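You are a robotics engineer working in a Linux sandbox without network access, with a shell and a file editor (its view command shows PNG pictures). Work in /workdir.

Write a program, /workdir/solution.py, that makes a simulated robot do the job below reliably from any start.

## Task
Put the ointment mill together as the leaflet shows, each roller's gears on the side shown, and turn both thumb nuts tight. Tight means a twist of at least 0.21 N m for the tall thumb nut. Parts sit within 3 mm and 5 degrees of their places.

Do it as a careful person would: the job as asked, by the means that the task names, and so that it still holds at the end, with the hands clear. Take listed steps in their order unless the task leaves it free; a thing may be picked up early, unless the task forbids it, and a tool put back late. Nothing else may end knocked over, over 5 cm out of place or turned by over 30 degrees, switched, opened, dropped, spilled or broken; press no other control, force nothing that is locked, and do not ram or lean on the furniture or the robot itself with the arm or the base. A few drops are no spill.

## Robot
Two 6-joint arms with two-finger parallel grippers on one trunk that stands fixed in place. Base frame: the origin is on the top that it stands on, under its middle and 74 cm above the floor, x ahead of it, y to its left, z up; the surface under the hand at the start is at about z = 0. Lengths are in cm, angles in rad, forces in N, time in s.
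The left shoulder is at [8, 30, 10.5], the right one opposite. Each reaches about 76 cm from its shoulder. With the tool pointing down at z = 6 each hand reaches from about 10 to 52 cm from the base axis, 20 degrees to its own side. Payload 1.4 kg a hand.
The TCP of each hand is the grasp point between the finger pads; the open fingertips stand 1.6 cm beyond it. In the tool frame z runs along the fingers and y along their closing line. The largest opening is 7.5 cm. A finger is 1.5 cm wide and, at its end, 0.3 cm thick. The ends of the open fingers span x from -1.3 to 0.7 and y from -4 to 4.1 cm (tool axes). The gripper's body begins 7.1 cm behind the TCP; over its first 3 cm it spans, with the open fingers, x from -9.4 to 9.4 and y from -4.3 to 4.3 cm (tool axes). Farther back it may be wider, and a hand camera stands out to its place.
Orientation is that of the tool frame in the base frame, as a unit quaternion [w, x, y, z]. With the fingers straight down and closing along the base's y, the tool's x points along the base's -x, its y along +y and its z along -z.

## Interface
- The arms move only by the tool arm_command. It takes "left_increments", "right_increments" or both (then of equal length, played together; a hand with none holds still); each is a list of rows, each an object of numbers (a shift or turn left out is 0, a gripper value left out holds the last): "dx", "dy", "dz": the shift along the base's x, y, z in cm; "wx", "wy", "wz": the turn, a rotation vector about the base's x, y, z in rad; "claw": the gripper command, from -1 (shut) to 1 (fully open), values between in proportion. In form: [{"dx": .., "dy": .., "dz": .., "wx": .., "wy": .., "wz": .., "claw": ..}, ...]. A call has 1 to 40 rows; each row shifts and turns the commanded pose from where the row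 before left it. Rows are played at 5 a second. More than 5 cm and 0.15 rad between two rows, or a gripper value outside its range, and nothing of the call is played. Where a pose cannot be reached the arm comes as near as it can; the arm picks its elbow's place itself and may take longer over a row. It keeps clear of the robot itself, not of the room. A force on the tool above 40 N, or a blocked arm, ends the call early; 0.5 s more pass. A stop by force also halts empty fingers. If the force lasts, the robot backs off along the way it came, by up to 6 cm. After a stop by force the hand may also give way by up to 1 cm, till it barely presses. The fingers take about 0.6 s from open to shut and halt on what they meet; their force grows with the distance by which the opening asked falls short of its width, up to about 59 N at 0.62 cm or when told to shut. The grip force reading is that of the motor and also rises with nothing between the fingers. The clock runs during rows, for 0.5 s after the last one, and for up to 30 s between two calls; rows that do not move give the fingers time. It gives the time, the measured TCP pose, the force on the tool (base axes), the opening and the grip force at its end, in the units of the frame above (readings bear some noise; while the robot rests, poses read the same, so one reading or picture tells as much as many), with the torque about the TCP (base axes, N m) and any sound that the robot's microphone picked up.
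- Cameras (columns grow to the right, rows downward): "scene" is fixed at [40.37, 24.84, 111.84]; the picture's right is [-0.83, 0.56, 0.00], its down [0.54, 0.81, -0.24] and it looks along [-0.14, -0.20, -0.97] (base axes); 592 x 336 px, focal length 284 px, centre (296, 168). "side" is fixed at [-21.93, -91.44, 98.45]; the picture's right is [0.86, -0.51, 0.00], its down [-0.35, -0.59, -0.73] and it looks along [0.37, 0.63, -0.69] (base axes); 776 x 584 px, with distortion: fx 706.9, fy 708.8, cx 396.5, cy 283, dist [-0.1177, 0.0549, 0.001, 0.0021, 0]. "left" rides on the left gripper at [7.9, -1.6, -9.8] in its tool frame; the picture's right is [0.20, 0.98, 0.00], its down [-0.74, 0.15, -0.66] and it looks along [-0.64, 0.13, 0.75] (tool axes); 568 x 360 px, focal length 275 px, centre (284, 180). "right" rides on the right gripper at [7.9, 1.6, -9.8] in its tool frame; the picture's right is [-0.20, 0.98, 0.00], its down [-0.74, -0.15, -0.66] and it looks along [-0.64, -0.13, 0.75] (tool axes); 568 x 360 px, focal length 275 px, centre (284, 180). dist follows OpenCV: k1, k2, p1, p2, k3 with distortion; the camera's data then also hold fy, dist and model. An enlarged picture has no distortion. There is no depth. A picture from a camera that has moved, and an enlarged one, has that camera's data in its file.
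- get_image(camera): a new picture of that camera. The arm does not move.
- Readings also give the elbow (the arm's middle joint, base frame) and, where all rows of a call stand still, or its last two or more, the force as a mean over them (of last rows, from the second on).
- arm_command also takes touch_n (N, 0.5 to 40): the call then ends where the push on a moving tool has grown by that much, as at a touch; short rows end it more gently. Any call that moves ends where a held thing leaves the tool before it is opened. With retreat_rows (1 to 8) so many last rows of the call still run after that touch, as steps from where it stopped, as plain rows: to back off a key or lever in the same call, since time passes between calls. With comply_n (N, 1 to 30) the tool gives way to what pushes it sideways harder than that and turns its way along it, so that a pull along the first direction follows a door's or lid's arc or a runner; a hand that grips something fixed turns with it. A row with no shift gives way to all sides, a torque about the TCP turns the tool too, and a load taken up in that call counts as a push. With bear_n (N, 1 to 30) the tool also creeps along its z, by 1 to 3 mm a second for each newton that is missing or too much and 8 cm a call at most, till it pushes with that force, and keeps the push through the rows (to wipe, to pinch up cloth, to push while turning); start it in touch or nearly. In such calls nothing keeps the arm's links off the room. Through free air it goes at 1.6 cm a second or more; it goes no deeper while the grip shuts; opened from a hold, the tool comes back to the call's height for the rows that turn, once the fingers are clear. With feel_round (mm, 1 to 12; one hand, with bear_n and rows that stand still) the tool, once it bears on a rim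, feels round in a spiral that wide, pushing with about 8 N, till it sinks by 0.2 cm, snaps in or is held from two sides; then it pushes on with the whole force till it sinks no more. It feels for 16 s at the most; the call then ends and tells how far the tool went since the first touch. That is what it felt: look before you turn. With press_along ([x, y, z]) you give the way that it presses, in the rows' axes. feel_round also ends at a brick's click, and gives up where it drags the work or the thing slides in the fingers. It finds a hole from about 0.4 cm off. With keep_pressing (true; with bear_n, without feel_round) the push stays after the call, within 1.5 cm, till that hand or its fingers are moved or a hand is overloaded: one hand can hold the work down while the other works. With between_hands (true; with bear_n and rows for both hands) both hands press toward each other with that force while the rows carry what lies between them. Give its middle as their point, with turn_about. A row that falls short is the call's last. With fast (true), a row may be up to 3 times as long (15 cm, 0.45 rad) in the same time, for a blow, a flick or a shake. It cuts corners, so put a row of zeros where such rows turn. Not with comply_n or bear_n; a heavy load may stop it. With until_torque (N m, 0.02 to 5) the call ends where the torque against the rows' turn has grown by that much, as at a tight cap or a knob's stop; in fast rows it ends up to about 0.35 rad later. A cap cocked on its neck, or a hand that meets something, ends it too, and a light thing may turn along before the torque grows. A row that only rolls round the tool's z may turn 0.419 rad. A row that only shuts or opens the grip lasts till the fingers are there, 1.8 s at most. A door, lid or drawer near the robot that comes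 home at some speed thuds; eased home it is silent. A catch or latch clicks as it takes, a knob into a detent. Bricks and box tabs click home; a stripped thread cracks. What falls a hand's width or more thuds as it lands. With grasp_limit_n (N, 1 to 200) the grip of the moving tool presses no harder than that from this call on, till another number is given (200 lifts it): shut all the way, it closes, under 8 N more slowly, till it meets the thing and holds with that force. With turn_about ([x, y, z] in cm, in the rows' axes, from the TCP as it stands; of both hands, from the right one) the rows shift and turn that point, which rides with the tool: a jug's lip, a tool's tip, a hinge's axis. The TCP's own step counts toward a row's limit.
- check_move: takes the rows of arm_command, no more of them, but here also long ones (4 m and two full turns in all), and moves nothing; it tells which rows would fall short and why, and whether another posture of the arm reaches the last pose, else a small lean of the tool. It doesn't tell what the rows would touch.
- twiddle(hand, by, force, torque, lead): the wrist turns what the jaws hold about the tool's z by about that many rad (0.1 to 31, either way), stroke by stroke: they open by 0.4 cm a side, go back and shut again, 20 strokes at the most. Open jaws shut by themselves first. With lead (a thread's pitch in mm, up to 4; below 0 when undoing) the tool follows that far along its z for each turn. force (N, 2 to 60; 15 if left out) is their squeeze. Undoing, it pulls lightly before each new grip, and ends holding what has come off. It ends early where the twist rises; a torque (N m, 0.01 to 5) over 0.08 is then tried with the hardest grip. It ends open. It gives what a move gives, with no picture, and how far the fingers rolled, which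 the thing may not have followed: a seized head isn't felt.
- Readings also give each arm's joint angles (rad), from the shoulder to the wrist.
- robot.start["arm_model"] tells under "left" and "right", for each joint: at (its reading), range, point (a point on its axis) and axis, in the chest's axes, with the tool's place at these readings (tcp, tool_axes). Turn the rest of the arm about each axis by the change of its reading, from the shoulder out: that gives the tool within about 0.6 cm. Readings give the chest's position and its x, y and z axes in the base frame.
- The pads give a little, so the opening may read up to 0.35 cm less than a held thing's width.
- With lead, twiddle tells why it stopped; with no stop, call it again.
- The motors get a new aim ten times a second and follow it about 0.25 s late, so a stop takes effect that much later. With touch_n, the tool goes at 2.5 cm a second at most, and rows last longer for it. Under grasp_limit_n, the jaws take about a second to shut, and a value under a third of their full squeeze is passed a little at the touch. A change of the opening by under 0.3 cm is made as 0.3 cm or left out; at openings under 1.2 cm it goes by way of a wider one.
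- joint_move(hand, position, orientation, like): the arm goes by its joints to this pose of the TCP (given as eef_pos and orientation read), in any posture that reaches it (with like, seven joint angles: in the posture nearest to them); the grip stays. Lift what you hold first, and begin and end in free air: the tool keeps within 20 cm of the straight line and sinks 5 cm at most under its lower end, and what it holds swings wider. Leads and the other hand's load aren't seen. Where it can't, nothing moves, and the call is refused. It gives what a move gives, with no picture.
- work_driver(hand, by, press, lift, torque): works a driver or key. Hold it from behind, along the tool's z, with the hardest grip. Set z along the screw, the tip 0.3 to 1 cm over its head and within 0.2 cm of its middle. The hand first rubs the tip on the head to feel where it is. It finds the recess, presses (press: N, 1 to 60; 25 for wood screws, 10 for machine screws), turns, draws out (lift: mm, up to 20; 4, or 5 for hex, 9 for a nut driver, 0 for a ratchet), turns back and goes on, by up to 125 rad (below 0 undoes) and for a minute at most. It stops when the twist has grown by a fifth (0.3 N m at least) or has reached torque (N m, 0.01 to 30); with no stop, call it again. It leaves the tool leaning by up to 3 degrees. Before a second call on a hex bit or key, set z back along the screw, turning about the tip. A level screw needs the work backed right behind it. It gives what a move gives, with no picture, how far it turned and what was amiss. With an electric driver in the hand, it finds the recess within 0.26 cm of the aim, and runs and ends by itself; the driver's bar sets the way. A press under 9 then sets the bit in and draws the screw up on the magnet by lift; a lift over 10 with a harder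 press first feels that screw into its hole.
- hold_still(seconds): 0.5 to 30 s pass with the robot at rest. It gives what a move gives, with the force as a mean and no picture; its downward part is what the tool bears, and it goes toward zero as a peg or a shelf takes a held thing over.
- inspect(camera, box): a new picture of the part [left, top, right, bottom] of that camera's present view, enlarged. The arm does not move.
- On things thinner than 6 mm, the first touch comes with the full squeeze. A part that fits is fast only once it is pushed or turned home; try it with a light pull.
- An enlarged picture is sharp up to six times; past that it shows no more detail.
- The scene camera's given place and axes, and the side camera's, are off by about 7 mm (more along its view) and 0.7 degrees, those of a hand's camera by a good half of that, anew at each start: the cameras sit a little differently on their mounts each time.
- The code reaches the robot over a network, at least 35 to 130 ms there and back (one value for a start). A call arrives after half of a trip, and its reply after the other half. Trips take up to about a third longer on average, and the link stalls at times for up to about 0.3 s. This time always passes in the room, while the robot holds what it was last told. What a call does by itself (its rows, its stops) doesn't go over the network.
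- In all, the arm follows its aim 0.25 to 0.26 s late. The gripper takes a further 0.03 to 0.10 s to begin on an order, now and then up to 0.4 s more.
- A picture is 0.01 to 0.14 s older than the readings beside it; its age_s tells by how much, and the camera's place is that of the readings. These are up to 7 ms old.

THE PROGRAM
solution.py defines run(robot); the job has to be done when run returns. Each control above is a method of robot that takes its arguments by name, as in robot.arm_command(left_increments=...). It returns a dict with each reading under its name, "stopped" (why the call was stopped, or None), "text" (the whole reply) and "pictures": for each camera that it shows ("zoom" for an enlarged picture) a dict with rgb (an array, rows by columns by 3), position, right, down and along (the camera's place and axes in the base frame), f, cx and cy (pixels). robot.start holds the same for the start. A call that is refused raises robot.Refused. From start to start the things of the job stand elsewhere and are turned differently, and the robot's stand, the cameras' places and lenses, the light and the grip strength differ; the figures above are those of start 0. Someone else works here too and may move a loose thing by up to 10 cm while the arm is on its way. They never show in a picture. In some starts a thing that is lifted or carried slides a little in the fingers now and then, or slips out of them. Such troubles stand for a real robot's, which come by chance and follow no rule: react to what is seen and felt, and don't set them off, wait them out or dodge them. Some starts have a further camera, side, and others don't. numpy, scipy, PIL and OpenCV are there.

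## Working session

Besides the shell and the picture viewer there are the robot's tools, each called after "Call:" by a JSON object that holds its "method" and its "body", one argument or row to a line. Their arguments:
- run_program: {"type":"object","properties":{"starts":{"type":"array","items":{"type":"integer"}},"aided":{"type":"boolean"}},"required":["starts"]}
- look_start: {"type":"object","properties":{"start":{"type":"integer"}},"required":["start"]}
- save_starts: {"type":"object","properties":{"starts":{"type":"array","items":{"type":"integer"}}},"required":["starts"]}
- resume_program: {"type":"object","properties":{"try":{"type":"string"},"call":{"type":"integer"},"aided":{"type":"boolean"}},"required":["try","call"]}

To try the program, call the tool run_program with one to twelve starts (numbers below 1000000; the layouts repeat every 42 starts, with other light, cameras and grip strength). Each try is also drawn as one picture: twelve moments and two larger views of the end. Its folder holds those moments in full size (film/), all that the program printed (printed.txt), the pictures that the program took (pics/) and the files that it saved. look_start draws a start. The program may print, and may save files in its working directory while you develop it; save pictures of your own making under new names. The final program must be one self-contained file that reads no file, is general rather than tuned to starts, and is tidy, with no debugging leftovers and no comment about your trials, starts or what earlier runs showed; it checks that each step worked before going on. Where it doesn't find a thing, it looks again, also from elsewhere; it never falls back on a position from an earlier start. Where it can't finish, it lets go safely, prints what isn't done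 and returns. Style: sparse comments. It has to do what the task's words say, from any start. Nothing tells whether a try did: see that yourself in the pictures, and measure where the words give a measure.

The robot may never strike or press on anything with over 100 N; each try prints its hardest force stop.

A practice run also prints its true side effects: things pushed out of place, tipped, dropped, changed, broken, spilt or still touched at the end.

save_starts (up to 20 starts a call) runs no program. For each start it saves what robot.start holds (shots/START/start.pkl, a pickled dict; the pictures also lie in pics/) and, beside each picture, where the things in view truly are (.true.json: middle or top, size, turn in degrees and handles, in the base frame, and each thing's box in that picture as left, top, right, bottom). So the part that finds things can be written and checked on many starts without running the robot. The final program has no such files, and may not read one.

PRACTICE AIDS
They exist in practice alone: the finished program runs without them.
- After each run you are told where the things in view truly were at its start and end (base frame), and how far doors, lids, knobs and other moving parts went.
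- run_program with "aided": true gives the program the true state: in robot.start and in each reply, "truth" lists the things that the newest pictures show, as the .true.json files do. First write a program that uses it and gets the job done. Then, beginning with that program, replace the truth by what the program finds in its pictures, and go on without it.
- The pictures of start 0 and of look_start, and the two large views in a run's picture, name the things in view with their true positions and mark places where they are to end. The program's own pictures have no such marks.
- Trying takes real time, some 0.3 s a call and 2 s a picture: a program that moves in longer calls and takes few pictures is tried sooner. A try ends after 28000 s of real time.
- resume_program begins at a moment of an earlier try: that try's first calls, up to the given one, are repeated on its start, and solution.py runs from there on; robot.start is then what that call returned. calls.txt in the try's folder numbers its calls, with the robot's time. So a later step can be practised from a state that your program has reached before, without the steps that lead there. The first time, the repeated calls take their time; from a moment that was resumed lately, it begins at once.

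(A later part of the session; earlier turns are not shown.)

```bash
cd /workdir && ls && wc -l src/*.py && cat src/a_base.py src/b_geom.py src/c_parts.py
```

```text
__pycache__
dev
lg
mk.sh
pics
runs
shots
sm
solution.py
src
start0
   94 src/a_base.py
  119 src/b_geom.py
  143 src/c_parts.py
  246 src/d_view.py
  223 src/e_arm.py
  315 src/f_bench.py
  388 src/g_job.py
 1528 total
"""Assembles the ointment mill: pan, three rollers, two bars, hopper, two thumb nuts, chute."""
import collections
import contextlib
import functools
import itertools

import cv2
import numpy as np
from scipy.optimize import least_squares
from scipy.sparse.csgraph import dijkstra
from scipy.spatial import ConvexHull
from scipy.spatial.transform import Rotation

cv2.setNumThreads(1)
PI = np.pi
EX, EY, EZ = np.eye(3)
BOTH = (1, -1)
norm = np.linalg.norm
rng = np.random.default_rng(0)


class Trouble(Exception):
    """A step did not work."""


# ---------------------------------------------------------------- poses (4 x 4, or stacks of them)

def turn(axis, angle):
    i, j = (axis + 1) % 3, (axis + 2) % 3
    T = np.zeros(np.shape(angle) + (4, 4))
    T[..., axis, axis] = T[..., 3, 3] = 1
    T[..., i, i] = T[..., j, j] = np.cos(angle)
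    T[..., j, i] = np.sin(angle)
    T[..., i, j] = -T[..., j, i]
    return T


def rx(angle):
    return turn(0, angle)


def ry(angle):
    return turn(1, angle)


def rz(angle):
    return turn(2, angle)


def shift(x=0.0, y=0.0, z=0.0):
    T = np.zeros(np.broadcast(x, y, z).shape + (4, 4)) + np.eye(4)
    T[..., 0, 3], T[..., 1, 3], T[..., 2, 3] = x, y, z
    return T


def pose(R, p=(0, 0, 0)):
    T = shift(*p)
    T[:3, :3] = R
    return T


def inv(T):
    return np.linalg.inv(T)


def apply(T, P):
    P = np.asarray(P, float)
    return P @ T[..., :3, :3].swapaxes(-1, -2) + (T[..., :3, 3] if P.ndim == 1 else T[..., None, :3, 3])


def unit(v):
    v = np.asarray(v, float)
    return v / np.maximum(norm(v, axis=-1, keepdims=True), 1e-12)


def rotvec(T):
    return Rotation.from_matrix(T[..., :3, :3]).as_rotvec()


def nudge(d):
    """The pose given by a shift d[:3] and a rotation vector d[3:]."""
    return pose(cv2.Rodrigues(np.array(d[3:], float))[0], d[:3])


def gap(A, B):
    """The nudge, in the axes of A, that leads from A to B."""
    D = inv(A) @ B
    return np.concatenate([D[..., :3, 3], rotvec(D)], -1)


def about(point, T):
    return shift(*point) @ T @ shift(*-np.asarray(point))


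# ---------------------------------------------------------------- solid models

class Solid:
    """The convex hull of some points. The edges of a smooth one show only on its outline."""

    def __init__(self, corners, bevel=0.03, smooth=False):
        self.corners = np.array(corners, float)
        hull = ConvexHull(self.corners)
        self.planes = np.unique(hull.equations.round(6), axis=0)
        self.edges = []
        for i, others in enumerate(hull.neighbors):
            for j in others[others > i]:
                n1, n2 = hull.equations[[i, j], :3]
                if n1 @ n2 < 0.9999:
                    crease = n1 @ n2 < 0.8 and not smooth
                    self.edges.append((*self.corners[np.intersect1d(*hull.simplices[[i, j]])], n1, n2, bevel, crease))


def prism(polygon, axis, lo, hi, **options):
    """A polygon drawn out along an axis; its coordinates are the two axes that follow."""
    return Solid([np.roll((w, u, v), axis) for u, v in polygon for w in (lo, hi)], **options)


def box(x, y, z, **options):
    return Solid(list(itertools.product(x, y, z)), **options)


def circle(centre, radius, n):
    a = np.arange(n) * 2 * PI / n
    return np.c_[np.cos(a), np.sin(a)] * radius * (1 + 2.5 / n ** 2) + centre


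def drum(centre, radius, axis, lo, hi, **options):
    return prism(circle(centre, radius, 12 if radius < 0.8 else 28), axis, lo, hi, **options)


def rim(centre, radius, z):
    """The edges round the mouth of an upright hole."""
    ring = np.c_[circle(centre, radius, 14), np.full(14, z)]
    return [(a, b, EZ, EZ, 0.0, True) for a, b in zip(ring, np.roll(ring, -1, 0))]


class Model:
    """A union of solids, with points strewn along its edges."""

    def __init__(self, solids, extra=(), step=0.3):
        self.solids = solids
        planes = np.vstack([s.planes for s in solids]).astype(np.float32)
        self.normals, self.offsets = planes[:, :3].T.copy(), planes[:, 3]
        self.first = np.cumsum([0] + [len(s.planes) for s in solids[:-1]])
        self.corners = np.vstack([s.corners for s in solids])
        self.lo, self.hi = self.corners.min(0), self.corners.max(0)
        self.middle, self.radius = (self.lo + self.hi) / 2, norm(self.hi - self.lo) / 2
        rows = []
        for a, b, n1, n2, *style in [edge for s in solids for edge in s.edges] + list(extra):
            length = norm(b - a)
            n = max(1, round(length / step / max(1.0, (length / 3) ** 0.5)))
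            rows += [np.r_[a + (b - a) * (i + 0.5) / n, (b - a) / length, n1, n2, style] for i in range(n)]
        rows = np.array(rows)
        p, n1, n2 = rows[:, :3], rows[:, 6:9], rows[:, 9:12]
        dot = (n1 * n2).sum(1, keepdims=True)
        (under1, over1), (under2, over2) = ([self.depth(p + 0.04 * unit(a - dot * b) + lift * b) > 0
                                             for lift in (-0.004, 0.004)] for a, b in ((n1, n2), (n2, n1)))
        drawn_on = dot[:, 0] > 0.9999
        keep = drawn_on | ~((under1 & ~over1) | (under2 & ~over2) | (under1 & under2))
        self.p, self.t, self.n1, self.n2, self.bevel, crease = np.split(rows[keep], (3, 6, 9, 12, 13), axis=1)
        self.crease = crease[:, 0] > 0

    def depth(self, P):
        """How far points lie inside; outside it is below 0 by at most the distance."""
        return -np.maximum.reduceat(np.float32(P) @ self.normals + self.offsets, self.first, axis=1).min(1)

    def distance(self, P, reach):
        """How far points are from it; beyond the reach, from its bounding box."""
        d = norm(np.maximum(np.maximum(self.lo - P, P - self.hi), 0), axis=1)
        near = np.flatnonzero(d < reach)
        for i in np.array_split(near, 1 + len(near) // 4000):
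            d[i] = np.maximum(np.where(d[i] > 0, d[i], -np.inf), -self.depth(P[i]))
        return d

    def skin(self):
        grid = np.stack(np.meshgrid(*(np.arange(a + 0.1, b, 1.5) for a, b in zip(self.lo, self.hi))), -1).reshape(-1, 3)
        P = np.vstack([self.corners, self.p, grid[abs(self.depth(grid) - 0.5) < 0.5]])
        return P[np.unique((P / 0.7).round(), axis=0, return_index=True)[1]]

    def surface(self):
        faces = np.vstack([s.corners[ConvexHull(s.corners).simplices] for s in self.solids])
        areas = norm(np.cross(faces[:, 1] - faces[:, 0], faces[:, 2] - faces[:, 0]), axis=1)
        return (rng.choice(faces, 800, p=areas / areas.sum()) * rng.dirichlet((1, 1, 1), 800)[..., None]).sum(1)

    def hides(self, eye, P, grow=0.0):
        """Which of the points it covers, seen from the eye."""
        length = norm(eye - P, axis=1, keepdims=True)
        ray = (eye - P) / length
        hidden = np.zeros(len(P), bool)
        near = np.flatnonzero(norm(np.cross(ray, self.middle - P), axis=1) < self.radius + grow)
        rate = np.float32(ray[near]) @ self.normals
        rate[rate == 0] = 1e-9
        t = (np.float32(grow - 0.004) - self.offsets - np.float32(P[near]) @ self.normals) / rate
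        enter = np.maximum.reduceat(np.where(rate < 0, t, -np.inf), self.first, axis=1)
        leave = np.minimum.reduceat(np.where(rate > 0, t, np.inf), self.first, axis=1)
        hidden[near] = (np.maximum(enter, 0.12) < np.minimum(leave, length[near])).any(1)
        return hidden

    def outline(self, eye, every=1):
        """Points and directions of the edges that show from the eye."""
        view = eye - self.p
        f1, f2 = (view * self.n1).sum(1) > 0, (view * self.n2).sum(1) > 0
        i = np.flatnonzero((f1 != f2) | (f1 & self.crease))[::every]
        i = i[~self.hides(eye, self.p[i])]
        n1, n2, t = self.n1[i], self.n2[i], self.t[i]
        across = unit(np.cross(t, view[i]))
        sign = np.where((across * (n1 + n2)).sum(1, keepdims=True) < 0, -1, 1)
        out = np.where((f1 != f2)[i, None], across * sign, unit(n1 + n2))
        return self.p[i] + self.bevel[i] * (out - (n1 + n2) / (1 + (n1 * n2).sum(1, keepdims=True))), t * sign


# ---------------------------------------------------------------- the parts (cm; x, y as in the assembled mill)

SLOTS = (6.7, 2.5, -1.7)
STUD_X, STUD_Y, STUD_TOP = 4.6, 6.25, 14.3
FLOOR, WALL_TOP, AXLE = 3.0, 11.5, 8.5
TIP = 1.5


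def slotted(lo, hi, slots):
    """The spans that the slots leave standing."""
    ends = sorted([lo, hi] + [slot + 0.55 * s for slot in slots for s in BOTH])
    return zip(ends[::2], ends[1::2])


def pin(centre, foot, top, taper, tip):
    return Solid([(*p, z) for radius, z in ((0.28, foot), (0.28, top - taper), (tip, top)) for p in circle(centre, radius, 12)], smooth=True)


def frame_model():
    solids = [box((-10.1, 10.1), (-8.48, 8.48), (0.5, FLOOR), bevel=0.3),
              box((-4.29, -4.04), (-5.45, 5.45), (FLOOR, 3.13)), box((8.6, 9.1), (-5.55, 5.55), (FLOOR, 4.15))]
    for s in BOTH:
        y, low, top = (5.55 * s, 6.95 * s), AXLE - 0.5, WALL_TOP
        solids += [pin((-7.35, 6.41 * s), FLOOR, 4.52, 0.3, 0.1), pin((STUD_X, STUD_Y * s), top, STUD_TOP + 0.03, 0.13, 0.19),
                   box((-4.1, 9.1), y, (FLOOR, low))]
        solids += [prism([(low, a), (low, b), (top - 0.3, b), (top, b - 0.3), (top, a + 0.3), (top - 0.3, a)],
                         1, *y, bevel=0.06) for a, b in slotted(-4.1, 9.1, SLOTS)]
    return Model(solids)


def rack_model():
    solids = [box((-7, 7), (-12.42, 12.42), (0, 0.3), bevel=0.1)]
    for s in BOTH:
        x = (5.86 * s, 6.66 * s)
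        solids += [box(x, (-12.42, 7.28), (0.3, 3.4))]
        solids += [box(x, y, (3.4, 4.48)) for y in slotted(-12.42, 7.28, [T[1, 3] for T in CRADLES])]
    return Model(solids)


def roller_model(*discs):
    end = max(8.28, *(x for _, x, _ in discs))
    return Model([drum((0, 0), 2.08, 0, -5.22, 5.22, bevel=0.25), drum((0, 0), 0.48, 0, -8.28, end)]
                 + [drum((0, 0), radius, 0, a, b, bevel=0.1) for radius, a, b in discs])


def pan_model():
    def ring(inset):
        return [(x * 5.45 + (0.65 - inset) * np.cos(a), y * 4.66 + (0.65 - inset) * np.sin(a))
                for k, (x, y) in enumerate(((1, 1), (-1, 1), (-1, -1), (1, -1))) for a in (k + np.arange(3) / 2) * PI / 2]
    outer, inner = ring(0), ring(0.25)
    return Model([prism([outer[i - 1], outer[i], inner[i], inner[i - 1]], 2, 0.05, 1.8, bevel=0.13, smooth=True) for i in range(12)]
                 + [prism(ring(0.15), 2, 0.12, 0.3, smooth=True)])


def bar_model():
    legs = [box((x - 0.49, x + 0.49), (-0.69, 0.69), (0, 2.41), bevel=0.06) for x in (-4.2, 0, 4.2)]
    return Model([box((-6.2, 6.2), (-0.71, 0.71), (2.41, 3.6), bevel=0.06)] + legs, rim((2.1, 0), 0.377, 3.6))


def hopper_model():
    solids, holes = [], []
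    for s in BOTH:
        solids += [box((1.85 * s, 2.19 * s), (-4.79, 4.79), (0, 3.7)), box((-1.85, 1.85), (4.45 * s, 4.79 * s), (0, 3.7)),
                   box((-1.2, 1.2), (4.79 * s, 7.4 * s), (2.0, 2.4))]
        holes += rim((0, STUD_Y * s), 0.397, 2.4)
    return Model(solids, holes)


def nut_model():
    return Model([drum((0, 0), 0.734, 2, 0, 1.58), drum((0, 0), 1.38, 2, 1.58, 2.89, bevel=0.08)], rim((0, 0), 0.33, 2.89))


def chute_model():
    solids, holes = [prism([(1.63, -2.64), (5.26, 2.92), (5.1, 3.02), (1.47, -2.54)], 1, -4.6, 4.6)], []
    for s in BOTH:
        solids += [prism([(0, -2.8), (0, 2.2), (6.3, 2.2), (6.56, 1.94), (6.56, -0.11), (3.57, -2.8)], 1, 4.6 * s, 5.2 * s,
                         bevel=0.08), box((-1.4, 0.6), (5.2 * s, 7.4 * s), (0, 0.75), bevel=0.06)]
        holes += rim((-0.4, 6.4 * s), 0.375, 0.75)
    return Model(solids, holes)


def fingers(opening, pieces=4):
    sections = ((1.46, -0.53, 0, 0.27), (-1.19, -2.86, 0.02, 0.75), (-3.7, -5.1, 0.3, 1.78), (-5.6, -9.4, 0.3, 2.5),
                (-7.1, -9.4, 0, 1.5))
    return [Solid([(x, s * (opening / 2 + y), z) for z, back, *faces in sections[i:i + 2] for x in (back, 0.58) for y in faces])
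            for s in BOTH for i in range(pieces)]


@functools.lru_cache(None)
def hand_model(side, opening):
    """The whole hand, and the part of it that its own camera sees."""
    seen = fingers(opening) + [box((-9.6, 0.7), (-4.3, 4.3), (-9.6, -7.1))]
    rod = [(x, y + a, z + b) for x, y, z in ((-1.5, 0, -12.3), (8, -1.7 * side, -11)) for a, b in circle((0, 0), 0.5, 4)]
    return Model(seen + [prism(circle((-4.4, 0), 3, 8), 2, -17, -9.6), Solid(rod),
                         box((7.4, 9.7), (-0.5 * side, -2.9 * side), (-11.7, -9.3))]), Model(seen)


def grips_at(points, across, pitches, bite):
    """Tool poses that close along `across`'s y, with the finger ends `bite` past each point, both ways round."""
    return [shift(*point) @ across @ rz(way) @ ry(PI + pitch) @ shift(z=bite - TIP)
            for point in points for way in HALVES for pitch in np.radians(pitches)]


class Kind:
    """A sort of thing: its shape and colour, its symmetries, how it may lie and how it may be held."""

    def __init__(self, name, model, colour, turns=None, rests=(), grips=(), width=0.0, slack=2.0, weight=0.3, plain=0):
        self.name, self.model, self.colour, self.width, self.slack, self.weight = name, model, colour, width, slack, weight
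        self.painted = Model(model.solids[plain:]) if plain else model
        self.turns = np.eye(4)[None] if turns is None else turns
        self.rests = [np.eye(4)] * (not plain) + [shift(z=-apply(T, model.corners)[:, 2].min()) @ T for T in rests]
        self.grips = np.array(grips)


def roller(colour, slope, *discs):
    return Kind(colour + " roller", roller_model(*discs), colour, rx(ALL_ROUND), [ry(-slope)], width=4.15, slack=1.7, weight=4.6,
                plain=2, grips=grips_at([(0, 0, 0)], rz(0), range(-50, 11, 5), 0.6))


HALVES, ALL_ROUND, PITCHES = np.array([0, PI]), np.arange(48) * PI / 24, range(-50, 21, 10)
CRADLES = [shift(0, y, 3.9) for y in (-9.95, -2.45, 5.05)]
FRAME = Kind("frame", frame_model(), "blue")
LEAFLET = Kind("leaflet", Model([prism([(0, -9.65), (0, 9.65), (26.5, 4.6)], 1, -21, 21)]), "pale")
RACK = Kind("rack", rack_model(), "pale")
FULL_RACK = Kind("rack", Model(RACK.model.solids + [drum(T[1:3, 3], 2.08, 0, -5.22, 5.22, bevel=0.25) for T in CRADLES]), "pale")
RACK_BAY = Model([box((-7, 7), (-12.42, 7.28), (0, 4.48))])
RED = roller("red", 0.032, (2.62, -8.16, -7.24), (3.17, 8.87, 10.09))
YELLOW = roller("yellow", 0.043, (1.63, -8.16, -7.24), (2.62, 7.24, 8.16))
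GREEN = roller("green", 0.0, (1.63, 7.24, 8.16))
ROLLERS = (RED, YELLOW, GREEN)
PAN = Kind("drip pan", pan_model(), "pale", rz(HALVES), width=0.33, slack=1.4, weight=0.8,
           grips=grips_at([(-6, y, 1.2) for y in (-2.6, -1.3, 0, 1.3, 2.6)], rz(PI / 2), PITCHES, 0.5)
           + grips_at([(0, 5.2, 1.2)], rz(0), PITCHES, 0.5))
BAR = Kind("bearing bar", bar_model(), "yellow", width=1.4, weight=2.2,
           grips=grips_at([(x, 0, 3.1) for x in (0, -4.2, 4.2)], rz(0), PITCHES, 0.35))
HOPPER = Kind("hopper", hopper_model(), "pale", rz(HALVES), width=4.4, grips=grips_at([(0, 0, 2.4)], rz(PI / 2), PITCHES, 1.0))
NUT = Kind("thumb nut", nut_model(), "black", rz(ALL_ROUND), [ry(PI / 2)], width=2.75, slack=2.4,
           grips=grips_at([(0, 0, 2.35)], rz(0), PITCHES, 0.5)[:len(PITCHES)])
CHUTE = Kind("chute", chute_model(), "pale", width=0.6, slack=1.8,
             grips=grips_at([(0.2, 4.9 * s, 5.3) for s in BOTH], rz(0), PITCHES, 0.6))
LOOSE = (*ROLLERS, PAN, CHUTE, HOPPER, BAR, BAR, NUT, NUT)
```

```bash
cd /workdir && cat src/e_arm.py src/f_bench.py
```

```text
# ---------------------------------------------------------------- arms

LOW = np.array([-2.4, -1.2, 0.5, -1.5, -1.3, -2.03])
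HIGH = np.array([2.4, 1.9, 2.9, 1.5, 1.3, 2.03])
STANCES = np.array([(2.0, -0.2, 1.5, 1.4, 0, 0), (0.1, -0.65, 1.8, 1.4, 0, 0), (1.1, -0.65, 1.8, 1.4, 0, 0),
                    (0.0, 0.5, 0.7, 1.4, 0, 0), (0.8, 0.55, 0.7, 1.4, 0, 0), (1.8, 0.55, 0.7, 1.4, 0, 0)])
WRIST_TO_TOOL = ry(PI) @ shift(4.4, 0, 16.63)
FRICTION = np.array([0.010, 0.0175, 0.018, 0.021, 0.016, 0.016])
SHOULDER, STEERING = np.eye(6)[1], [0, 3, 4, 5]
STIFFNESS = np.array([8000, 8000, 8000, 1000, 1000, 1000])
LEAST_STEP = np.array([0.003, 0.007, 0.010, 0.005, 0.006, 0.004])
STEP_SCATTER = np.array([0.002, 0.004, 0.006, 0.003, 0.002, 0.002])
SWING = np.array([0.009, 0, 0, 0.028, 0.015, 0.03])
FULL_OPENING = 7.5
LINKS = [Model([box((-3.5, 3.5), (-4.5, 4.5), (-3, 30))]), Model([box((-3.5, 28), (-4.5, 4.5), (-3, 9.5))]),
         Model([box((-4, 4), (-4, 4), (-10.5, 3.5))])]


class Arm:
    """One arm. Its true joint angles q are those read plus offsets that are found by looking."""

    def __init__(self, robot, name, side):
        self.robot, self.name, self.side = robot, name, side
        self.correction = np.eye(4)
        self.offset = np.zeros(6)
        self.stiction = {way: np.full(6, 0.005) for way in BOTH}
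        self.load = self.hold = None
        self.note(robot.start)
        self.aim = self.read
        self.mount = inv(self.tool) @ camera_pose(robot.start["pictures"][name])

    @property
    def base(self):
        return self.correction @ shift(6, 30 * self.side, 10.5)

    def links(self, q):
        q = np.asarray(q, float)
        shoulder = self.base @ rz(q[..., 0]) @ shift(2) @ ry(q[..., 1])
        elbow = shoulder @ shift(z=26.4) @ ry(q[..., 2] - PI / 2)
        forearm = elbow @ shift(24.5, 0, 6) @ ry(q[..., 3] - PI / 2)
        return shoulder, elbow, forearm, forearm @ shift(z=-7.4) @ rx(q[..., 4]) @ rz(q[..., 5]) @ WRIST_TO_TOOL

    def fk(self, q):
        return self.links(q)[3]

    def ik(self, T):
        W = inv(self.base) @ T @ inv(WRIST_TO_TOOL)
        swing = np.arctan2(W[..., 1, 3], W[..., 0, 3])
        W = rz(-swing) @ W
        pitch = np.arctan2(W[..., 0, 2], W[..., 2, 2])
        r, z = W[..., 0, 3] - 2 + 7.4 * np.sin(pitch), W[..., 2, 3] + 7.4 * np.cos(pitch)
        upper, fore = 26.4, np.hypot(24.5, 6)
        bend = np.arccos(np.clip((r * r + z * z - upper ** 2 - fore ** 2) / (2 * upper * fore), -1, 1))
        lean = np.arctan2(r, z) - np.arctan2(fore * np.sin(bend), upper + fore * np.cos(bend))
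        bend = bend + np.arctan2(6, 24.5)
        return np.stack([swing, lean, bend, pitch + PI - lean - bend, -np.arcsin(np.clip(W[..., 1, 2], -1, 1)),
                         np.arctan2(W[..., 1, 0], W[..., 1, 1])], -1)

    def reach(self, T):
        """Joint angles for tool poses, leaned outward about the finger ends as far as the joints need."""
        for _ in range(8):
            q = self.ik(T)
            excess = np.maximum((q - self.offset - HIGH)[..., 3], (LOW + self.offset - q)[..., 2]) + 0.01
            hinge = shift(*np.moveaxis(apply(T, (0, 0, TIP)), -1, 0)) @ rz(q[..., 0])
            T = hinge @ ry(-0.4 * np.clip(excess, 0, 0.3)) @ inv(hinge) @ T
        return q

    def reserve(self, q):
        """How far these angles are from the joints' ends."""
        return np.minimum(q - self.offset - LOW, HIGH + self.offset - q).min(-1)

    @property
    def q(self):
        return self.read + self.offset

    @property
    def tool(self):
        return self.fk(self.q)

    def friction(self, q):
        """How far each motor's aim has to lead for the joint to move."""
        return FRICTION + 0.0176 * SHOULDER * np.maximum(np.sin(q[..., 1:2]), -0.6)

    def sag(self, q):
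        """What the motors' aim needs on top of these angles to bear the weight."""
        own = np.array([0, -0.004, -0.003, 0, 0, 0])
        if not self.load:
            return own
        heights = apply(self.fk(q[..., None, :] + 1e-4 * np.eye(7, 6)) @ self.hold, self.load.model.middle)[..., 2]
        return own + self.load.kind.weight * (heights[..., :6] - heights[..., 6:]) / 1e-4 / STIFFNESS

    @property
    def hand(self):
        return hand_model(self.side, round(max(self.opening, 0) * 5) / 5)

    def body(self, q):
        return list(zip(LINKS + [self.hand[0]], self.links(q)))

    def stance(self, i=0):
        return STANCES[i] * (self.side, 1, 1, 1, 1, 1) + self.offset

    def note(self, reply):
        w, x, y, z = reply[self.name + "_orientation"]
        self.read = self.ik(self.correction @ pose(Rotation.from_quat([x, y, z, w]).as_matrix(), reply[self.name + "_eef_pos"]))
        self.opening = reply[self.name + "_gripper_width"]
        self.force, self.moment = (np.array(reply[self.name + key]) for key in ("_ft_force", "_moment"))

    def command(self, rows, **options):
        """Gives the reason if the rows were cut short; the motors' aim is then set anew."""
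        reply = self.robot.arm_command(**{self.name + "_increments": rows}, **options)
        self.note(reply)
        stopped = reply["stopped"] or next((key for key in reply if "out of reach" in key), None)
        if stopped:
            self.aim = self.read
            with contextlib.suppress(self.robot.Refused):
                self.jump(self.q)
        return stopped

    def play(self, aims, **options):
        """Drives the motors through these aims, a row for each where the step allows."""
        rows = []
        for aim in np.clip(aims, LOW - 0.025, HIGH + 0.025):
            for n in itertools.count(2):
                T = inv(self.correction) @ self.fk(np.linspace(self.aim, aim, n))
                moves, turns = np.diff(T[:, :3, 3], axis=0), rotvec(T[1:] @ inv(T[:-1]))
                if norm(moves, axis=1).max() < 4.9 and norm(turns, axis=1).max() < 0.147:
                    break
            rows += [dict(zip(("dx", "dy", "dz", "wx", "wy", "wz"), row)) for row in np.c_[moves, turns].tolist()]
            self.aim = aim
        for first in range(0, len(rows), 40):
            stopped = self.command(rows[first:first + 40], **options)
            if stopped:
                raise Trouble(f"the {self.name} arm stopped: {stopped}")

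    def jump(self, q):
        """Goes there by the robot's own joint move, after which the motors' aim is known exactly."""
        T = inv(self.correction) @ self.fk(q - self.offset)
        x, y, z, w = Rotation.from_matrix(T[:3, :3]).as_quat()
        self.note(self.robot.joint_move(hand=self.name, position=T[:3, 3].tolist(), orientation=[w, x, y, z]))
        self.aim = q - self.offset

    def follow(self, path, **options):
        """Follows joint angles, with each motor's aim leading by its friction."""
        path = np.vstack([self.q, path])
        lead = self.friction(path[1:]) * np.clip(np.diff(path, axis=0) / 0.001, -1, 1)
        path = path - self.offset + self.sag(path)
        self.play([path[0] + 0.7 * lead[0], *(path[1:] + lead), path[-1] + lead[-1], path[-1]], **options)

    def line(self, goal, step=0.8):
        """Moves the tool straight to the goal."""
        d = gap(self.tool, goal)
        n = int(max(norm(d[:3]), 20 * norm(d[3:])) / step) + 1
        path = self.reach(np.array([self.tool @ nudge(d * (i + 1) / n) for i in range(n)]))
        if self.reserve(path).min() < -0.03:
            raise Trouble(f"the {self.name} arm does not reach there")
        self.follow(path)

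    def pulse(self, step):
        """Makes the joints slip by a small step, and learns how hard each sticks."""
        before, way = self.read, np.sign(step)
        centre = before + self.sag(self.q) + step
        lead = way * (self.friction(self.q) + np.where(way > 0, self.stiction[1], self.stiction[-1]))
        self.play([centre + lead, centre + lead, centre])
        short = np.clip((step - self.read + before) * way, -0.008, 0.008)
        for s in BOTH:
            self.stiction[s] = np.clip(self.stiction[s] + 0.6 * short * (way == s), -0.008, 0.022)

    def miss(self, goal, points, tolerance, coast):
        """How far these points of the tool are from the goal, in tolerances, and how each joint changes that.

        With coast, the goal lies lower and is to be reached later by the shoulder alone."""
        T = self.fk(self.q + 1e-4 * np.eye(7, 6))
        rows = np.c_[((apply(T, points) - apply(goal, points)) / tolerance).reshape(7, -1), gap(goal, T)[:, 3:] / 0.04]
        off, J = rows[6], (rows[:6] - rows[6]).T / 1e-4
        heights = np.arange(len(points)) * 3 + 2
        return [x - coast * np.multiply.outer(J[:, 1], x[heights].sum(0) / J[heights, 1].sum()) for x in (off, J)]

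    def trim(self, goal, points, tolerance, coast=False, tries=8):
        """Pulses joints till the points are within the tolerance, along the base's axes. Gives the count of pulses."""
        joints = STEERING if coast else range(6)
        for attempt in range(tries + 1):
            off, J = self.miss(goal, points, tolerance, coast)
            if abs(off).max() < 1 + 0.6 * attempt / tries or attempt == tries:
                return attempt
            options = []
            for used in (list(c) for n in range(1, 7) for c in itertools.combinations(joints, n)):
                step, d = np.zeros(6), np.linalg.lstsq(J[:, used], -off, rcond=None)[0]
                step[used] = np.sign(d) * np.clip(abs(d), LEAST_STEP[used], 0.06)
                options.append((norm(off + J @ step) ** 2 + norm(J[:, used] * STEP_SCATTER[used]) ** 2, step))
            self.pulse(min(options, key=lambda option: option[0])[1])

    def steer(self, goal, points):
        """The step of base and wrist that puts these points over the goal."""
        off, J = self.miss(goal, points, 0.15, True)
        return np.linalg.lstsq(J[:, STEERING], -off, rcond=None)[0].clip(-0.04, 0.04) @ np.eye(6)[STEERING]

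    def lowering(self, depth):
        return SHOULDER * depth / (norm(self.tool[:2, 3] - self.base[:2, 3]) - 2)

    def dip(self, depth):
        """Lowers the tool by the shoulder alone, while friction holds the other joints."""
        step = self.lowering(depth)
        lead = (self.friction(self.q) + 0.7 * self.stiction[1 if depth > 0 else -1].clip(0)) * np.sign(step)
        self.play(self.read + self.sag(self.q) + [*np.linspace(lead, step + lead, 4), step + lead, step])

    def jiggle(self, step, press, size):
        """Bears down by the shoulder while base and wrist take a step and swing about it, swelling and dying away."""
        rows, press = np.arange(36)[:, None], press * SHOULDER
        waves = np.sin(2 * PI * rows / (5.0, 3.3, 1, 5.6, 6.3, 4.4) + rng.uniform(0, 2 * PI, 6))
        swing = (FRICTION * (SWING > 0) + size * SWING * np.sin(PI * rows / 35)) * waves + 0.4 * press * (waves - 1)
        down = self.friction(self.q) * SHOULDER + press
        self.play(self.read + step + self.sag(self.q) + [*(swing + down), down, down, press])

    def claw(self, opening, force=200):
        self.command([{"claw": float(np.clip(2 * opening / FULL_OPENING - 1, -1, 1))}, {"dx": 0.0}], grasp_limit_n=force)

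    def holds(self, kind):
        return max(0.1, kind.width - 0.5) < self.opening < kind.width + 0.4

    def rest(self):
        self.note(self.robot.hold_still(seconds=0.5))


# ---------------------------------------------------------------- the bench: what is where, and ways round it

FIXTURES = Model([drum((0, 0), 6.5, 2, 0, 8), box((-12, 3.5), (-3.5, 3.5), (0, 60))]
                 + [solid for s in BOTH for solid in (box((2, 10), (19.5 * s, 40.5 * s), (0, 1)), drum((6, 30 * s), 5, 2, 0, 13))])
KEEP_OUT = Model(FIXTURES.solids + [box((1.7, 10.3), (18.7 * s, 41.3 * s), (0, 6.3)) for s in BOTH])
WALL_X = 69.5
WORK_AREA = Model([box((7, 66), (-68, 68), (0, 1))])
LEVERS = np.array([40, 40, 35, 25, 20, 15])


class Thing:
    def __init__(self, kind, T):
        self.kind, self.model, self.T = kind, kind.model, T
        self.fitted = False


class Bench:
    def __init__(self, robot):
        self.robot = robot
        self.arms = [Arm(robot, "left", 1), Arm(robot, "right", -1)]
        self.things, self.known, self.frame, self.plan = [], [], None, None
        self.scene_shift = np.eye(4)
        self.table_colours = {}

    def standing(self, *ignored):
        held = [arm.load for arm in self.arms]
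        return [thing for thing in self.things if thing not in held and thing not in ignored]

    def clearance(self, arm, q, opening=None, ignored=None, coarse=False):
        """The least room round the arm, for each row of joint angles. The coarse check also takes in the load."""
        hand = arm.hand[0] if opening is None else hand_model(arm.side, round(opening, 1))[0]
        points = hand.skin[::3 if coarse else 1]
        spare = np.minimum(0.07 * norm(points[:, ::2] - (0, 1.6), axis=1), 0.7)
        if coarse and arm.load:
            load = apply(arm.hold, arm.load.model.skin[::2])
            points, spare = np.vstack([points, load]), np.r_[spare, np.zeros(len(load))]
        frames = arm.links(q)
        P = np.concatenate([apply(frames[3], points)] + [apply(T, link.skin[::12]) for link, T in zip(LINKS[1:], frames[1:])], 1)
        spare = np.r_[spare, np.zeros(P.shape[1] - len(spare))]
        room = np.minimum(P[..., 2], WALL_X - P[..., 0])
        upper = LINKS[0].distance(apply(inv(frames[0]), P[:, :len(points)]).reshape(-1, 3), 0).reshape(len(P), -1)
        room[:, :len(points)] = np.minimum(room[:, :len(points)], upper)
        P, room = P.reshape(-1, 3), room.ravel()
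        other = self.arms[arm is self.arms[0]]
        obstacles = [(t.model, t.T, 0) for t in self.standing(ignored)] + [(KEEP_OUT, np.eye(4), 0)]
        for model, T, berth in obstacles + [(*part, 4) for part in other.body(other.q if coarse else other.stance())]:
            corners = apply(T, model.corners)
            near = np.flatnonzero(P[:, 2] < corners[:, 2].max() + 3 + berth)
            near = near[((P[near] > corners.min(0) - 3 - berth) & (P[near] < corners.max(0) + 3 + berth)).all(1)]
            if len(near):
                room[near] = np.minimum(room[near], model.distance(apply(inv(T), P[near]), 3 + berth) - berth)
        return np.minimum((room.reshape(len(q), -1) - spare).min(1), 2.3)

    def route(self, arm, goal, berth=2.0):
        """Rows of joint angles that lead to the goal, clear of everything and well over the table."""
        ends = np.array([arm.q, goal])
        at_ends, tips = self.clearance(arm, ends, coarse=True), arm.fk(ends)[:, :3, 3]
        low = apply(arm.hold, arm.load.model.corners) if arm.load else np.array([(0, y, 1.6) for y in (-4, 4)])
        floors = apply(arm.fk(ends), low)[..., 2].min(1)

        def free(q):
            T = arm.fk(q)
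            away = norm(T[:, None, :3, 3] - tips, axis=2)
            fine = (arm.reserve(q) > min(0, arm.reserve(ends).min()) - 0.01) & (T[:, 2, 3] < 48)
            fine &= apply(T, low)[..., 2].min(1) > np.minimum((floors - 0.3 + 0.5 * away).min(1), 8)
< truncated lines 289-294 >
...s=1))], [0.0]
            while stops[-1] < marks[-1] or len(stops) < 2:
                stops.append(stops[-1] + min(3.2, 0.9 + 0.35 * min(stops[-1], marks[-1] - stops[-1])))
            return np.array([np.interp(stops[1:], marks, angles) for angles in corners.T]).T

        @functools.lru_cache(None)
        def snags(a, b):
            q = rows(nodes[[a, b]])
            return q[~free(q)]

        if free(rows(ends)).all():
            return rows(ends)
        nodes = ends[0] + rng.uniform(-0.25, 1.25, (700, 1)).clip(0, 1) * (goal - ends[0])
        nodes += rng.uniform(0.1, 1.3, (700, 1)) * rng.normal((0, -0.25, -0.3, 0, 0, 0), (0.2, 0.35, 0.35, 0.3, 0.25, 0.4), (700, 6))
        above = rng.normal(0, 1.5, (100, 3)) + rng.uniform(2, 16, (100, 1)) * EZ
        nodes[:100] = arm.reach(shift(*above.T) @ arm.fk(np.tile(ends, (50, 1))))
        nodes = np.vstack([ends, nodes[free(nodes)]])
        lengths = norm((nodes[:, None] - nodes) * LEVERS, axis=2) + 1e-6
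        costs = lengths ** 1.15 + 2
        for _ in range(120):
            onward, chain = dijkstra(costs, indices=1, return_predecessors=True)[1], [0]
            while chain[-1] != 1:
                chain.append(onward[chain[-1]])
            blocked = next((pair for pair in zip(chain, chain[1:]) if len(snags(*pair))), None)
            if not blocked:
                short = [0]
                while short[-1] != 1:
                    short.append(next(node for node in chain[::-1] if not len(snags(short[-1], node))))
                return rows(nodes[short])
            squares = (((nodes - snags(*blocked)[len(snags(*blocked)) // 2]) * LEVERS) ** 2).sum(1)
            along = (squares - squares[:, None]) / (2 * lengths) + lengths / 2
            costs += 40 * np.exp((along ** 2 - squares - (along - along.clip(0, lengths)) ** 2) / 30)
            costs[blocked[::-1]] = 1e6
        if berth < 0.8:
            raise Trouble(f"the {arm.name} arm finds no free way")
        return self.route(arm, goal, 0.6 * berth)

    def travel(self, arm, goal):
        other = self.arms[arm is self.arms[0]]
        self.stand(other)
        arm.follow(self.route(arm, goal))
        if abs(arm.q - goal).max() > 0.035:
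            arm.jump(goal)

    def stand(self, arm, stance=0):
        goal = arm.stance(stance)
        if abs(goal - arm.q).max() > 0.1:
            arm.correction = np.eye(4)
            arm.follow(self.route(arm, goal))
            arm.jump(goal)

    # ------------------------------------------------------------ looking from above

    def photograph(self, plan):
        """Adds to the plan what the scene camera now sees of the table and the plan still lacks."""
        picture = self.robot.start["pictures"]["scene"]
        whole = View(picture["rgb"], self.scene_shift @ camera_pose(picture), picture["f"], (picture["cx"], picture["cy"]))
        plan = plan or Plan(whole.eye)
        wanted = ~plan.seen & ~plan.shade([(FIXTURES, np.eye(4))] + [part for arm in self.arms for part in arm.body(arm.q)], 9)
        ground = plan.ground(np.argwhere(wanted[::8, ::8])[:, ::-1] * 8.0)
        uv = whole.project(ground[(ground[:, 0] > 5) & (ground[:, 0] < 73) & (abs(ground[:, 1]) < 75)])
        uv = uv[((uv > 1) & (uv < whole.size - 1)).all(1)]
        tile = whole.size / max(1.0, plan.f / whole.f)
        for centre in np.unique(uv // (tile - 2), axis=0) * (tile - 2) + tile / 2 - 1:
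            corner = np.clip(centre - tile / 2, 0, whole.size - tile - 0.01)
            zoom = self.robot.inspect(camera="scene", box=np.r_[corner, corner + tile].clip(0).tolist())["pictures"]["zoom"]
            plan.paste(View(zoom["rgb"], whole.camera, zoom["f"], (zoom["cx"], zoom["cy"])), wanted)
        middle = np.s_[100:500:4, 250:950:4]
        plan.table_colour = np.median(plan.rgb[middle][plan.seen[middle]], axis=0)
        return plan

    def identify(self, plan):
        """Finds all that stands on the table, and gives the kinds that are missing."""
        self.things = list(self.known)
        fitted = [thing for thing in self.known if thing.fitted]
        for stand in (thing for thing in self.known if thing.kind in (FRAME, RACK)):
            T = plan.refit(stand.model, stand.T, 5, [(t.model, t.T, 0) for t in fitted]).T
            if norm(apply(T - stand.T, stand.model.corners), axis=1).max() > 1:
                for thing in fitted * (stand is self.frame) + [stand]:
                    thing.T = T @ inv(stand.T) @ thing.T
        missing = [FRAME, LEAFLET, RACK, *LOOSE]
        for thing in self.things:
            missing.remove(thing.kind)
        for kind in list(missing):
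            covers = [(t.model, t.T, 0) for t in self.things]
            T = self.in_rack(plan, kind) if kind in ROLLERS else None
            if T is None:
                taken = [(RACK_BAY if kind is NUT and t.kind is RACK else t.model, t.T) for t in self.things]
                T = plan.find(FULL_RACK if kind is RACK else kind, plan.shade(taken, 3), covers)
            if T is not None:
                on_rack = any(model is RACK.model and model.depth(apply(inv(at) @ T, [0.15 * EZ]))[0] > 0 for model, at, _ in covers)
                self.things.append(Thing(kind, shift(z=0.45 * on_rack) @ T))
                missing.remove(kind)
        self.frame = next((t for t in self.things if t.kind is FRAME), None)
        strange = ~grown(plan.colours["bare"] | plan.shade([(t.model, t.T) for t in self.things], 8) | ~plan.seen | ~plan.table, 8)
        for contour in cv2.findContours(np.uint8(strange), cv2.RETR_EXTERNAL, cv2.CHAIN_APPROX_SIMPLE)[0]:
            centre, size, angle = cv2.minAreaRect(np.float32(plan.ground(contour[:, 0])[:, :2]))
            x, y = np.array(size) / 2 + 1
            if max(x, y) < 12:
                lump = Model([box((-x, x), (-y, y), (0, min(14, 2.5 * min(x, y))))])
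                self.things.append(Thing(Kind("other thing", lump, None), shift(*centre) @ rz(np.radians(angle))))
        return missing

    def in_rack(self, plan, kind):
        places = [t.T @ cradle @ rz(way) for t in self.things if t.kind is RACK for cradle in CRADLES for way in HALVES]
        shares = [max(plan.painted(kind, T @ shift(x)) for x in (-0.6, -0.3, 0, 0.3, 0.6)) for T in places]
        return places[np.argmax(shares)] if places and max(shares) > 0.62 else None

    def survey(self, thorough):
        """Looks the table over, moving the arms to uncover what they hide."""
        plan, stances = None, (0, 0)
        for _ in range(4):
            for arm, stance in zip(self.arms, stances):
                self.stand(arm, stance)
            self.plan = plan = self.photograph(plan)
            missing = self.identify(plan)
            hidden = plan.silhouette(WORK_AREA, np.eye(4)) & ~plan.seen & ~plan.shade([(FIXTURES, np.eye(4))], 9)
            shades = [[hidden & plan.shade(arm.body(arm.stance(i)), 9) for i in range(len(STANCES))] for arm in self.arms]
            before, stances = stances, tuple(np.sum(shades, axis=(2, 3)).argmin(1))
            gain = (hidden & ~shades[0][stances[0]] & ~shades[1][stances[1]]).sum() * Plan.CELL ** 2
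            if stances == before or gain < (1 if missing else 15) or not (missing or thorough):
                return

    # ------------------------------------------------------------ looking from the hands

    def look(self, arm):
        arm.rest()
        picture = self.robot.get_image(camera=arm.name)["pictures"][arm.name]
        view = View(picture["rgb"], arm.tool @ arm.mount, picture["f"], (picture["cx"], picture["cy"]))
        ground = view.ground(np.stack(np.meshgrid(*(np.arange(8.0, n, 16) for n in view.size)), -1).reshape(-1, 2))
        ground = ground[self.plan.shows(ground) & self.plan.at(self.plan.colours["bare"], self.plan.project(ground))]
        ground = ground[view.shows(ground, self.covers(arm))]
        if len(ground) > 15:
            self.table_colours[arm] = np.median(view.at(view.rgb, view.project(ground)), axis=0)
        view.table_colour = self.table_colours.get(arm, self.plan.table_colour)
        return view

    def covers(self, arm, *ignored):
        near = [t for t in self.standing(*ignored) if norm(t.T[:2, 3] - arm.tool[:2, 3]) < 30 and t.kind.colour]
        load = [(arm.load.model, arm.tool @ arm.hold, 0.15)] if arm.load and arm.load not in ignored else []
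        return [(arm.hand[1], arm.tool, 0.2)] + load + [(t.model, t.T, 0.0) for t in near]

    def viewpoints(self, arm, target, near, far):
        """Joint angles at which the hand's camera has the target clear of the fingers."""
        def some(lo, hi):
            return rng.uniform(lo, hi, 3000)

        camera = (shift(*target) @ rz(some(-PI, PI)) @ rx(PI + some(0, 0.8)) @ shift(z=-some(near, far))
                  @ rz(some(-PI, PI)) @ ry(some(-0.2, 0.2)) @ rx(-0.27))
        q = arm.ik(camera @ inv(arm.mount))
        q = q[(arm.reserve(q) > 0.08) & (abs(q[:, 4]) < 0.9) & (q[:, 3] > -0.3)][:120]
        return q[self.clearance(arm, q, coarse=True) > 2] if len(q) else q

    def calibrate(self):
        """Finds the joints' offsets, the cameras' seats and the frame's place from views of the frame."""
        start, middle = self.frame.T, shift(*FRAME.model.middle)
        mounts, sights, tips = [arm.mount for arm in self.arms], [], []
        spread = np.r_[1.5, 1.5, 0.015, 2 * ([0.02] * 3 + [0.05] * 3 + [0.3] * 3 + [0.006] * 3)]

        def misfit(x):
            self.frame.T = start @ shift(x[0], x[1]) @ rz(x[2])
            for arm, mount, own in zip(self.arms, mounts, x[3:].reshape(2, 12)):
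                arm.offset, arm.mount = own[:6], mount @ nudge(own[6:])
            gaps = [gap(self.frame.T @ middle, arm.fk(read + arm.offset) @ arm.mount @ seen @ middle) for arm, read, seen in sights]
            gaps += [gap(np.eye(4), arm.mount @ seen) * ([3] * 3 + [0.2] * 3) for arm, seen in tips]
            return np.r_[x / spread / 3, (np.array(gaps) / ([0.25] * 3 + [0.012] * 3)).ravel()]

        def solve():
            misfit(least_squares(misfit, np.zeros(27), x_scale=spread, loss="soft_l1").x)

        for arm in self.arms:
            self.stand(self.arms[arm is self.arms[0]])
            places = self.viewpoints(arm, apply(start, (0, 0, 5)), 20, 36)
            lowest = apply(arm.fk(places), arm.hand[0].corners)[..., 2].min(1)
            visited, brightest = [], 0
            for _ in range(11):
                novelty = norm((places[:, None] - visited) * (2, 2, 2, 1.5, 1.5, 0.6), axis=2).min(1) if visited else lowest
                best = np.argmax(novelty * (lowest > (18 if len(visited) > 1 else 20)))
                self.travel(arm, places[best])
                lowest[best] = 0
                view, covers = self.look(arm), self.covers(arm, self.frame)
                loose = 1.0 if len(visited) < 2 else 0.3
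                guess = view.search(FRAME.model, self.frame.T @ rz(np.linspace(-0.12, 0.12, 5) * loose), 6 * loose, covers)[0]
                T, share, _ = view.fit(FRAME.model, guess, [2] * 3 + [0.08] * 3, covers, reaches=(14, 12, 10, 7, 5, 4, 3, 3))
                if share > 0.48:
                    visited.append(arm.q)
                    sights.append((arm, arm.read, inv(view.camera) @ T))
                    solve()
                brightest = np.maximum(brightest, view.rgb)
                if len(visited) == 6:
                    break
            if len(visited) < 4:
                raise Trouble(f"the {arm.name} hand's camera does not make out the frame")
            view, ends = View(brightest, arm.mount, view.f, view.centre), Model(fingers(arm.opening, 2), step=0.08)
            T, share, _ = view.fit(ends, np.eye(4), [0.5] * 3 + [0.004] * 3, start=view.search(ends, [np.eye(4)], 0.8)[0])
            if share > 0.25:
                tips.append((arm, inv(arm.mount) @ T))
                solve()
        self.scene_shift = shift(*self.frame.T[:2, 3] - start[:2, 3])
        for thing in self.standing(self.frame):
            thing.T = self.scene_shift @ thing.T
        self.known = [thing for thing in self.things if thing.kind in (FRAME, LEAFLET, RACK)]

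    def locate(self, arm, thing, reach):
        """Measures where a thing stands, near where it was last seen. Tells whether it faces the way that was thought."""
        view, covers, model = self.look(arm), self.covers(arm, thing), thing.model
        middle, spread = apply(thing.T, model.middle), (reach, reach, 0.4, 0.012, 0.012, 0.2)

        def seek(T):
            guesses = np.array(view.search(model, about(middle, rz(np.linspace(-0.06, 0.06, 7) * reach)) @ T, reach, covers)[:3])
            there = apply(guesses, model.middle)
            guesses = shift(*(view.ground(view.project(there), middle[2]) - there).T) @ guesses
            return view.best_fit(model, T, spread, covers, [T, *guesses], shift(*middle))

        found = as_thought = seek(thing.T)
        if thing.kind is BAR and reach > 1 and view.hole(found.T @ rz(PI), covers) > view.hole(found.T, covers):
            found = found._replace(T=found.T @ rz(PI))
        if thing.kind in (CHUTE, *ROLLERS) and reach > 1:
            found = max(found, seek(thing.T @ rz(PI)), key=lambda match: (match.share - 0.4) * (match.count + 4) + (match is found))
        if found.share < (0.4 if thing.kind.colour == "pale" or view.painted(thing.kind, found.T, covers) > 0.25 else 0.6):
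            raise Trouble(f"the {thing.kind.name} is not where it was seen")
        thing.T = found.T
        return found is as_thought

    def inspect_load(self, arm, view):
        """Measures how the load sits in the fingers, and tells whether it was made out."""
        model, covers, prior = arm.load.model, self.covers(arm, arm.load), arm.tool @ arm.hold
        if not arm.holds(arm.load.kind):
            raise Trouble(f"the {arm.load.kind.name} slipped from the fingers")
        pads = arm.tool @ shift(z=1)
        steady = view.fit(model, prior, (0.06, 0.04, 0.06, 0.01, 0.03, 0.01), covers, prior, pads, (5, 4, 3, 3))
        slip = 1.0 if steady.share > 0.5 else 2.2
        guesses = view.search(model, pads @ ry(np.arange(-0.2 * slip, 0.21 * slip, 0.1)) @ inv(pads) @ prior, slip, covers)
        slid = view.best_fit(model, prior, (0.5 * slip, 0.1, 0.5 * slip, 0.03, 0.12 * slip, 0.03), covers, [prior, *guesses[:3]], pads)
        found = slid if slid.share > max(steady.share + 0.07, 0.45) and slid.count > 30 else steady
        if found.share > 0.4:
            arm.hold = inv(arm.tool) @ found.T
        return found.share > 0.4 or found.count < 40

    def anchor(self, arm, view):
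        """Corrects the arm's place by where its camera sees the frame."""
        found = view.best_fit(FRAME.model, self.frame.T, [0.4] * 3 + [0.012] * 3, self.covers(arm, self.frame), [self.frame.T])
        if found.share > 0.45 and found.count > 50:
            correction = self.frame.T @ inv(found.T)
            arm.correction, view.camera = correction @ arm.correction, correction @ view.camera
```

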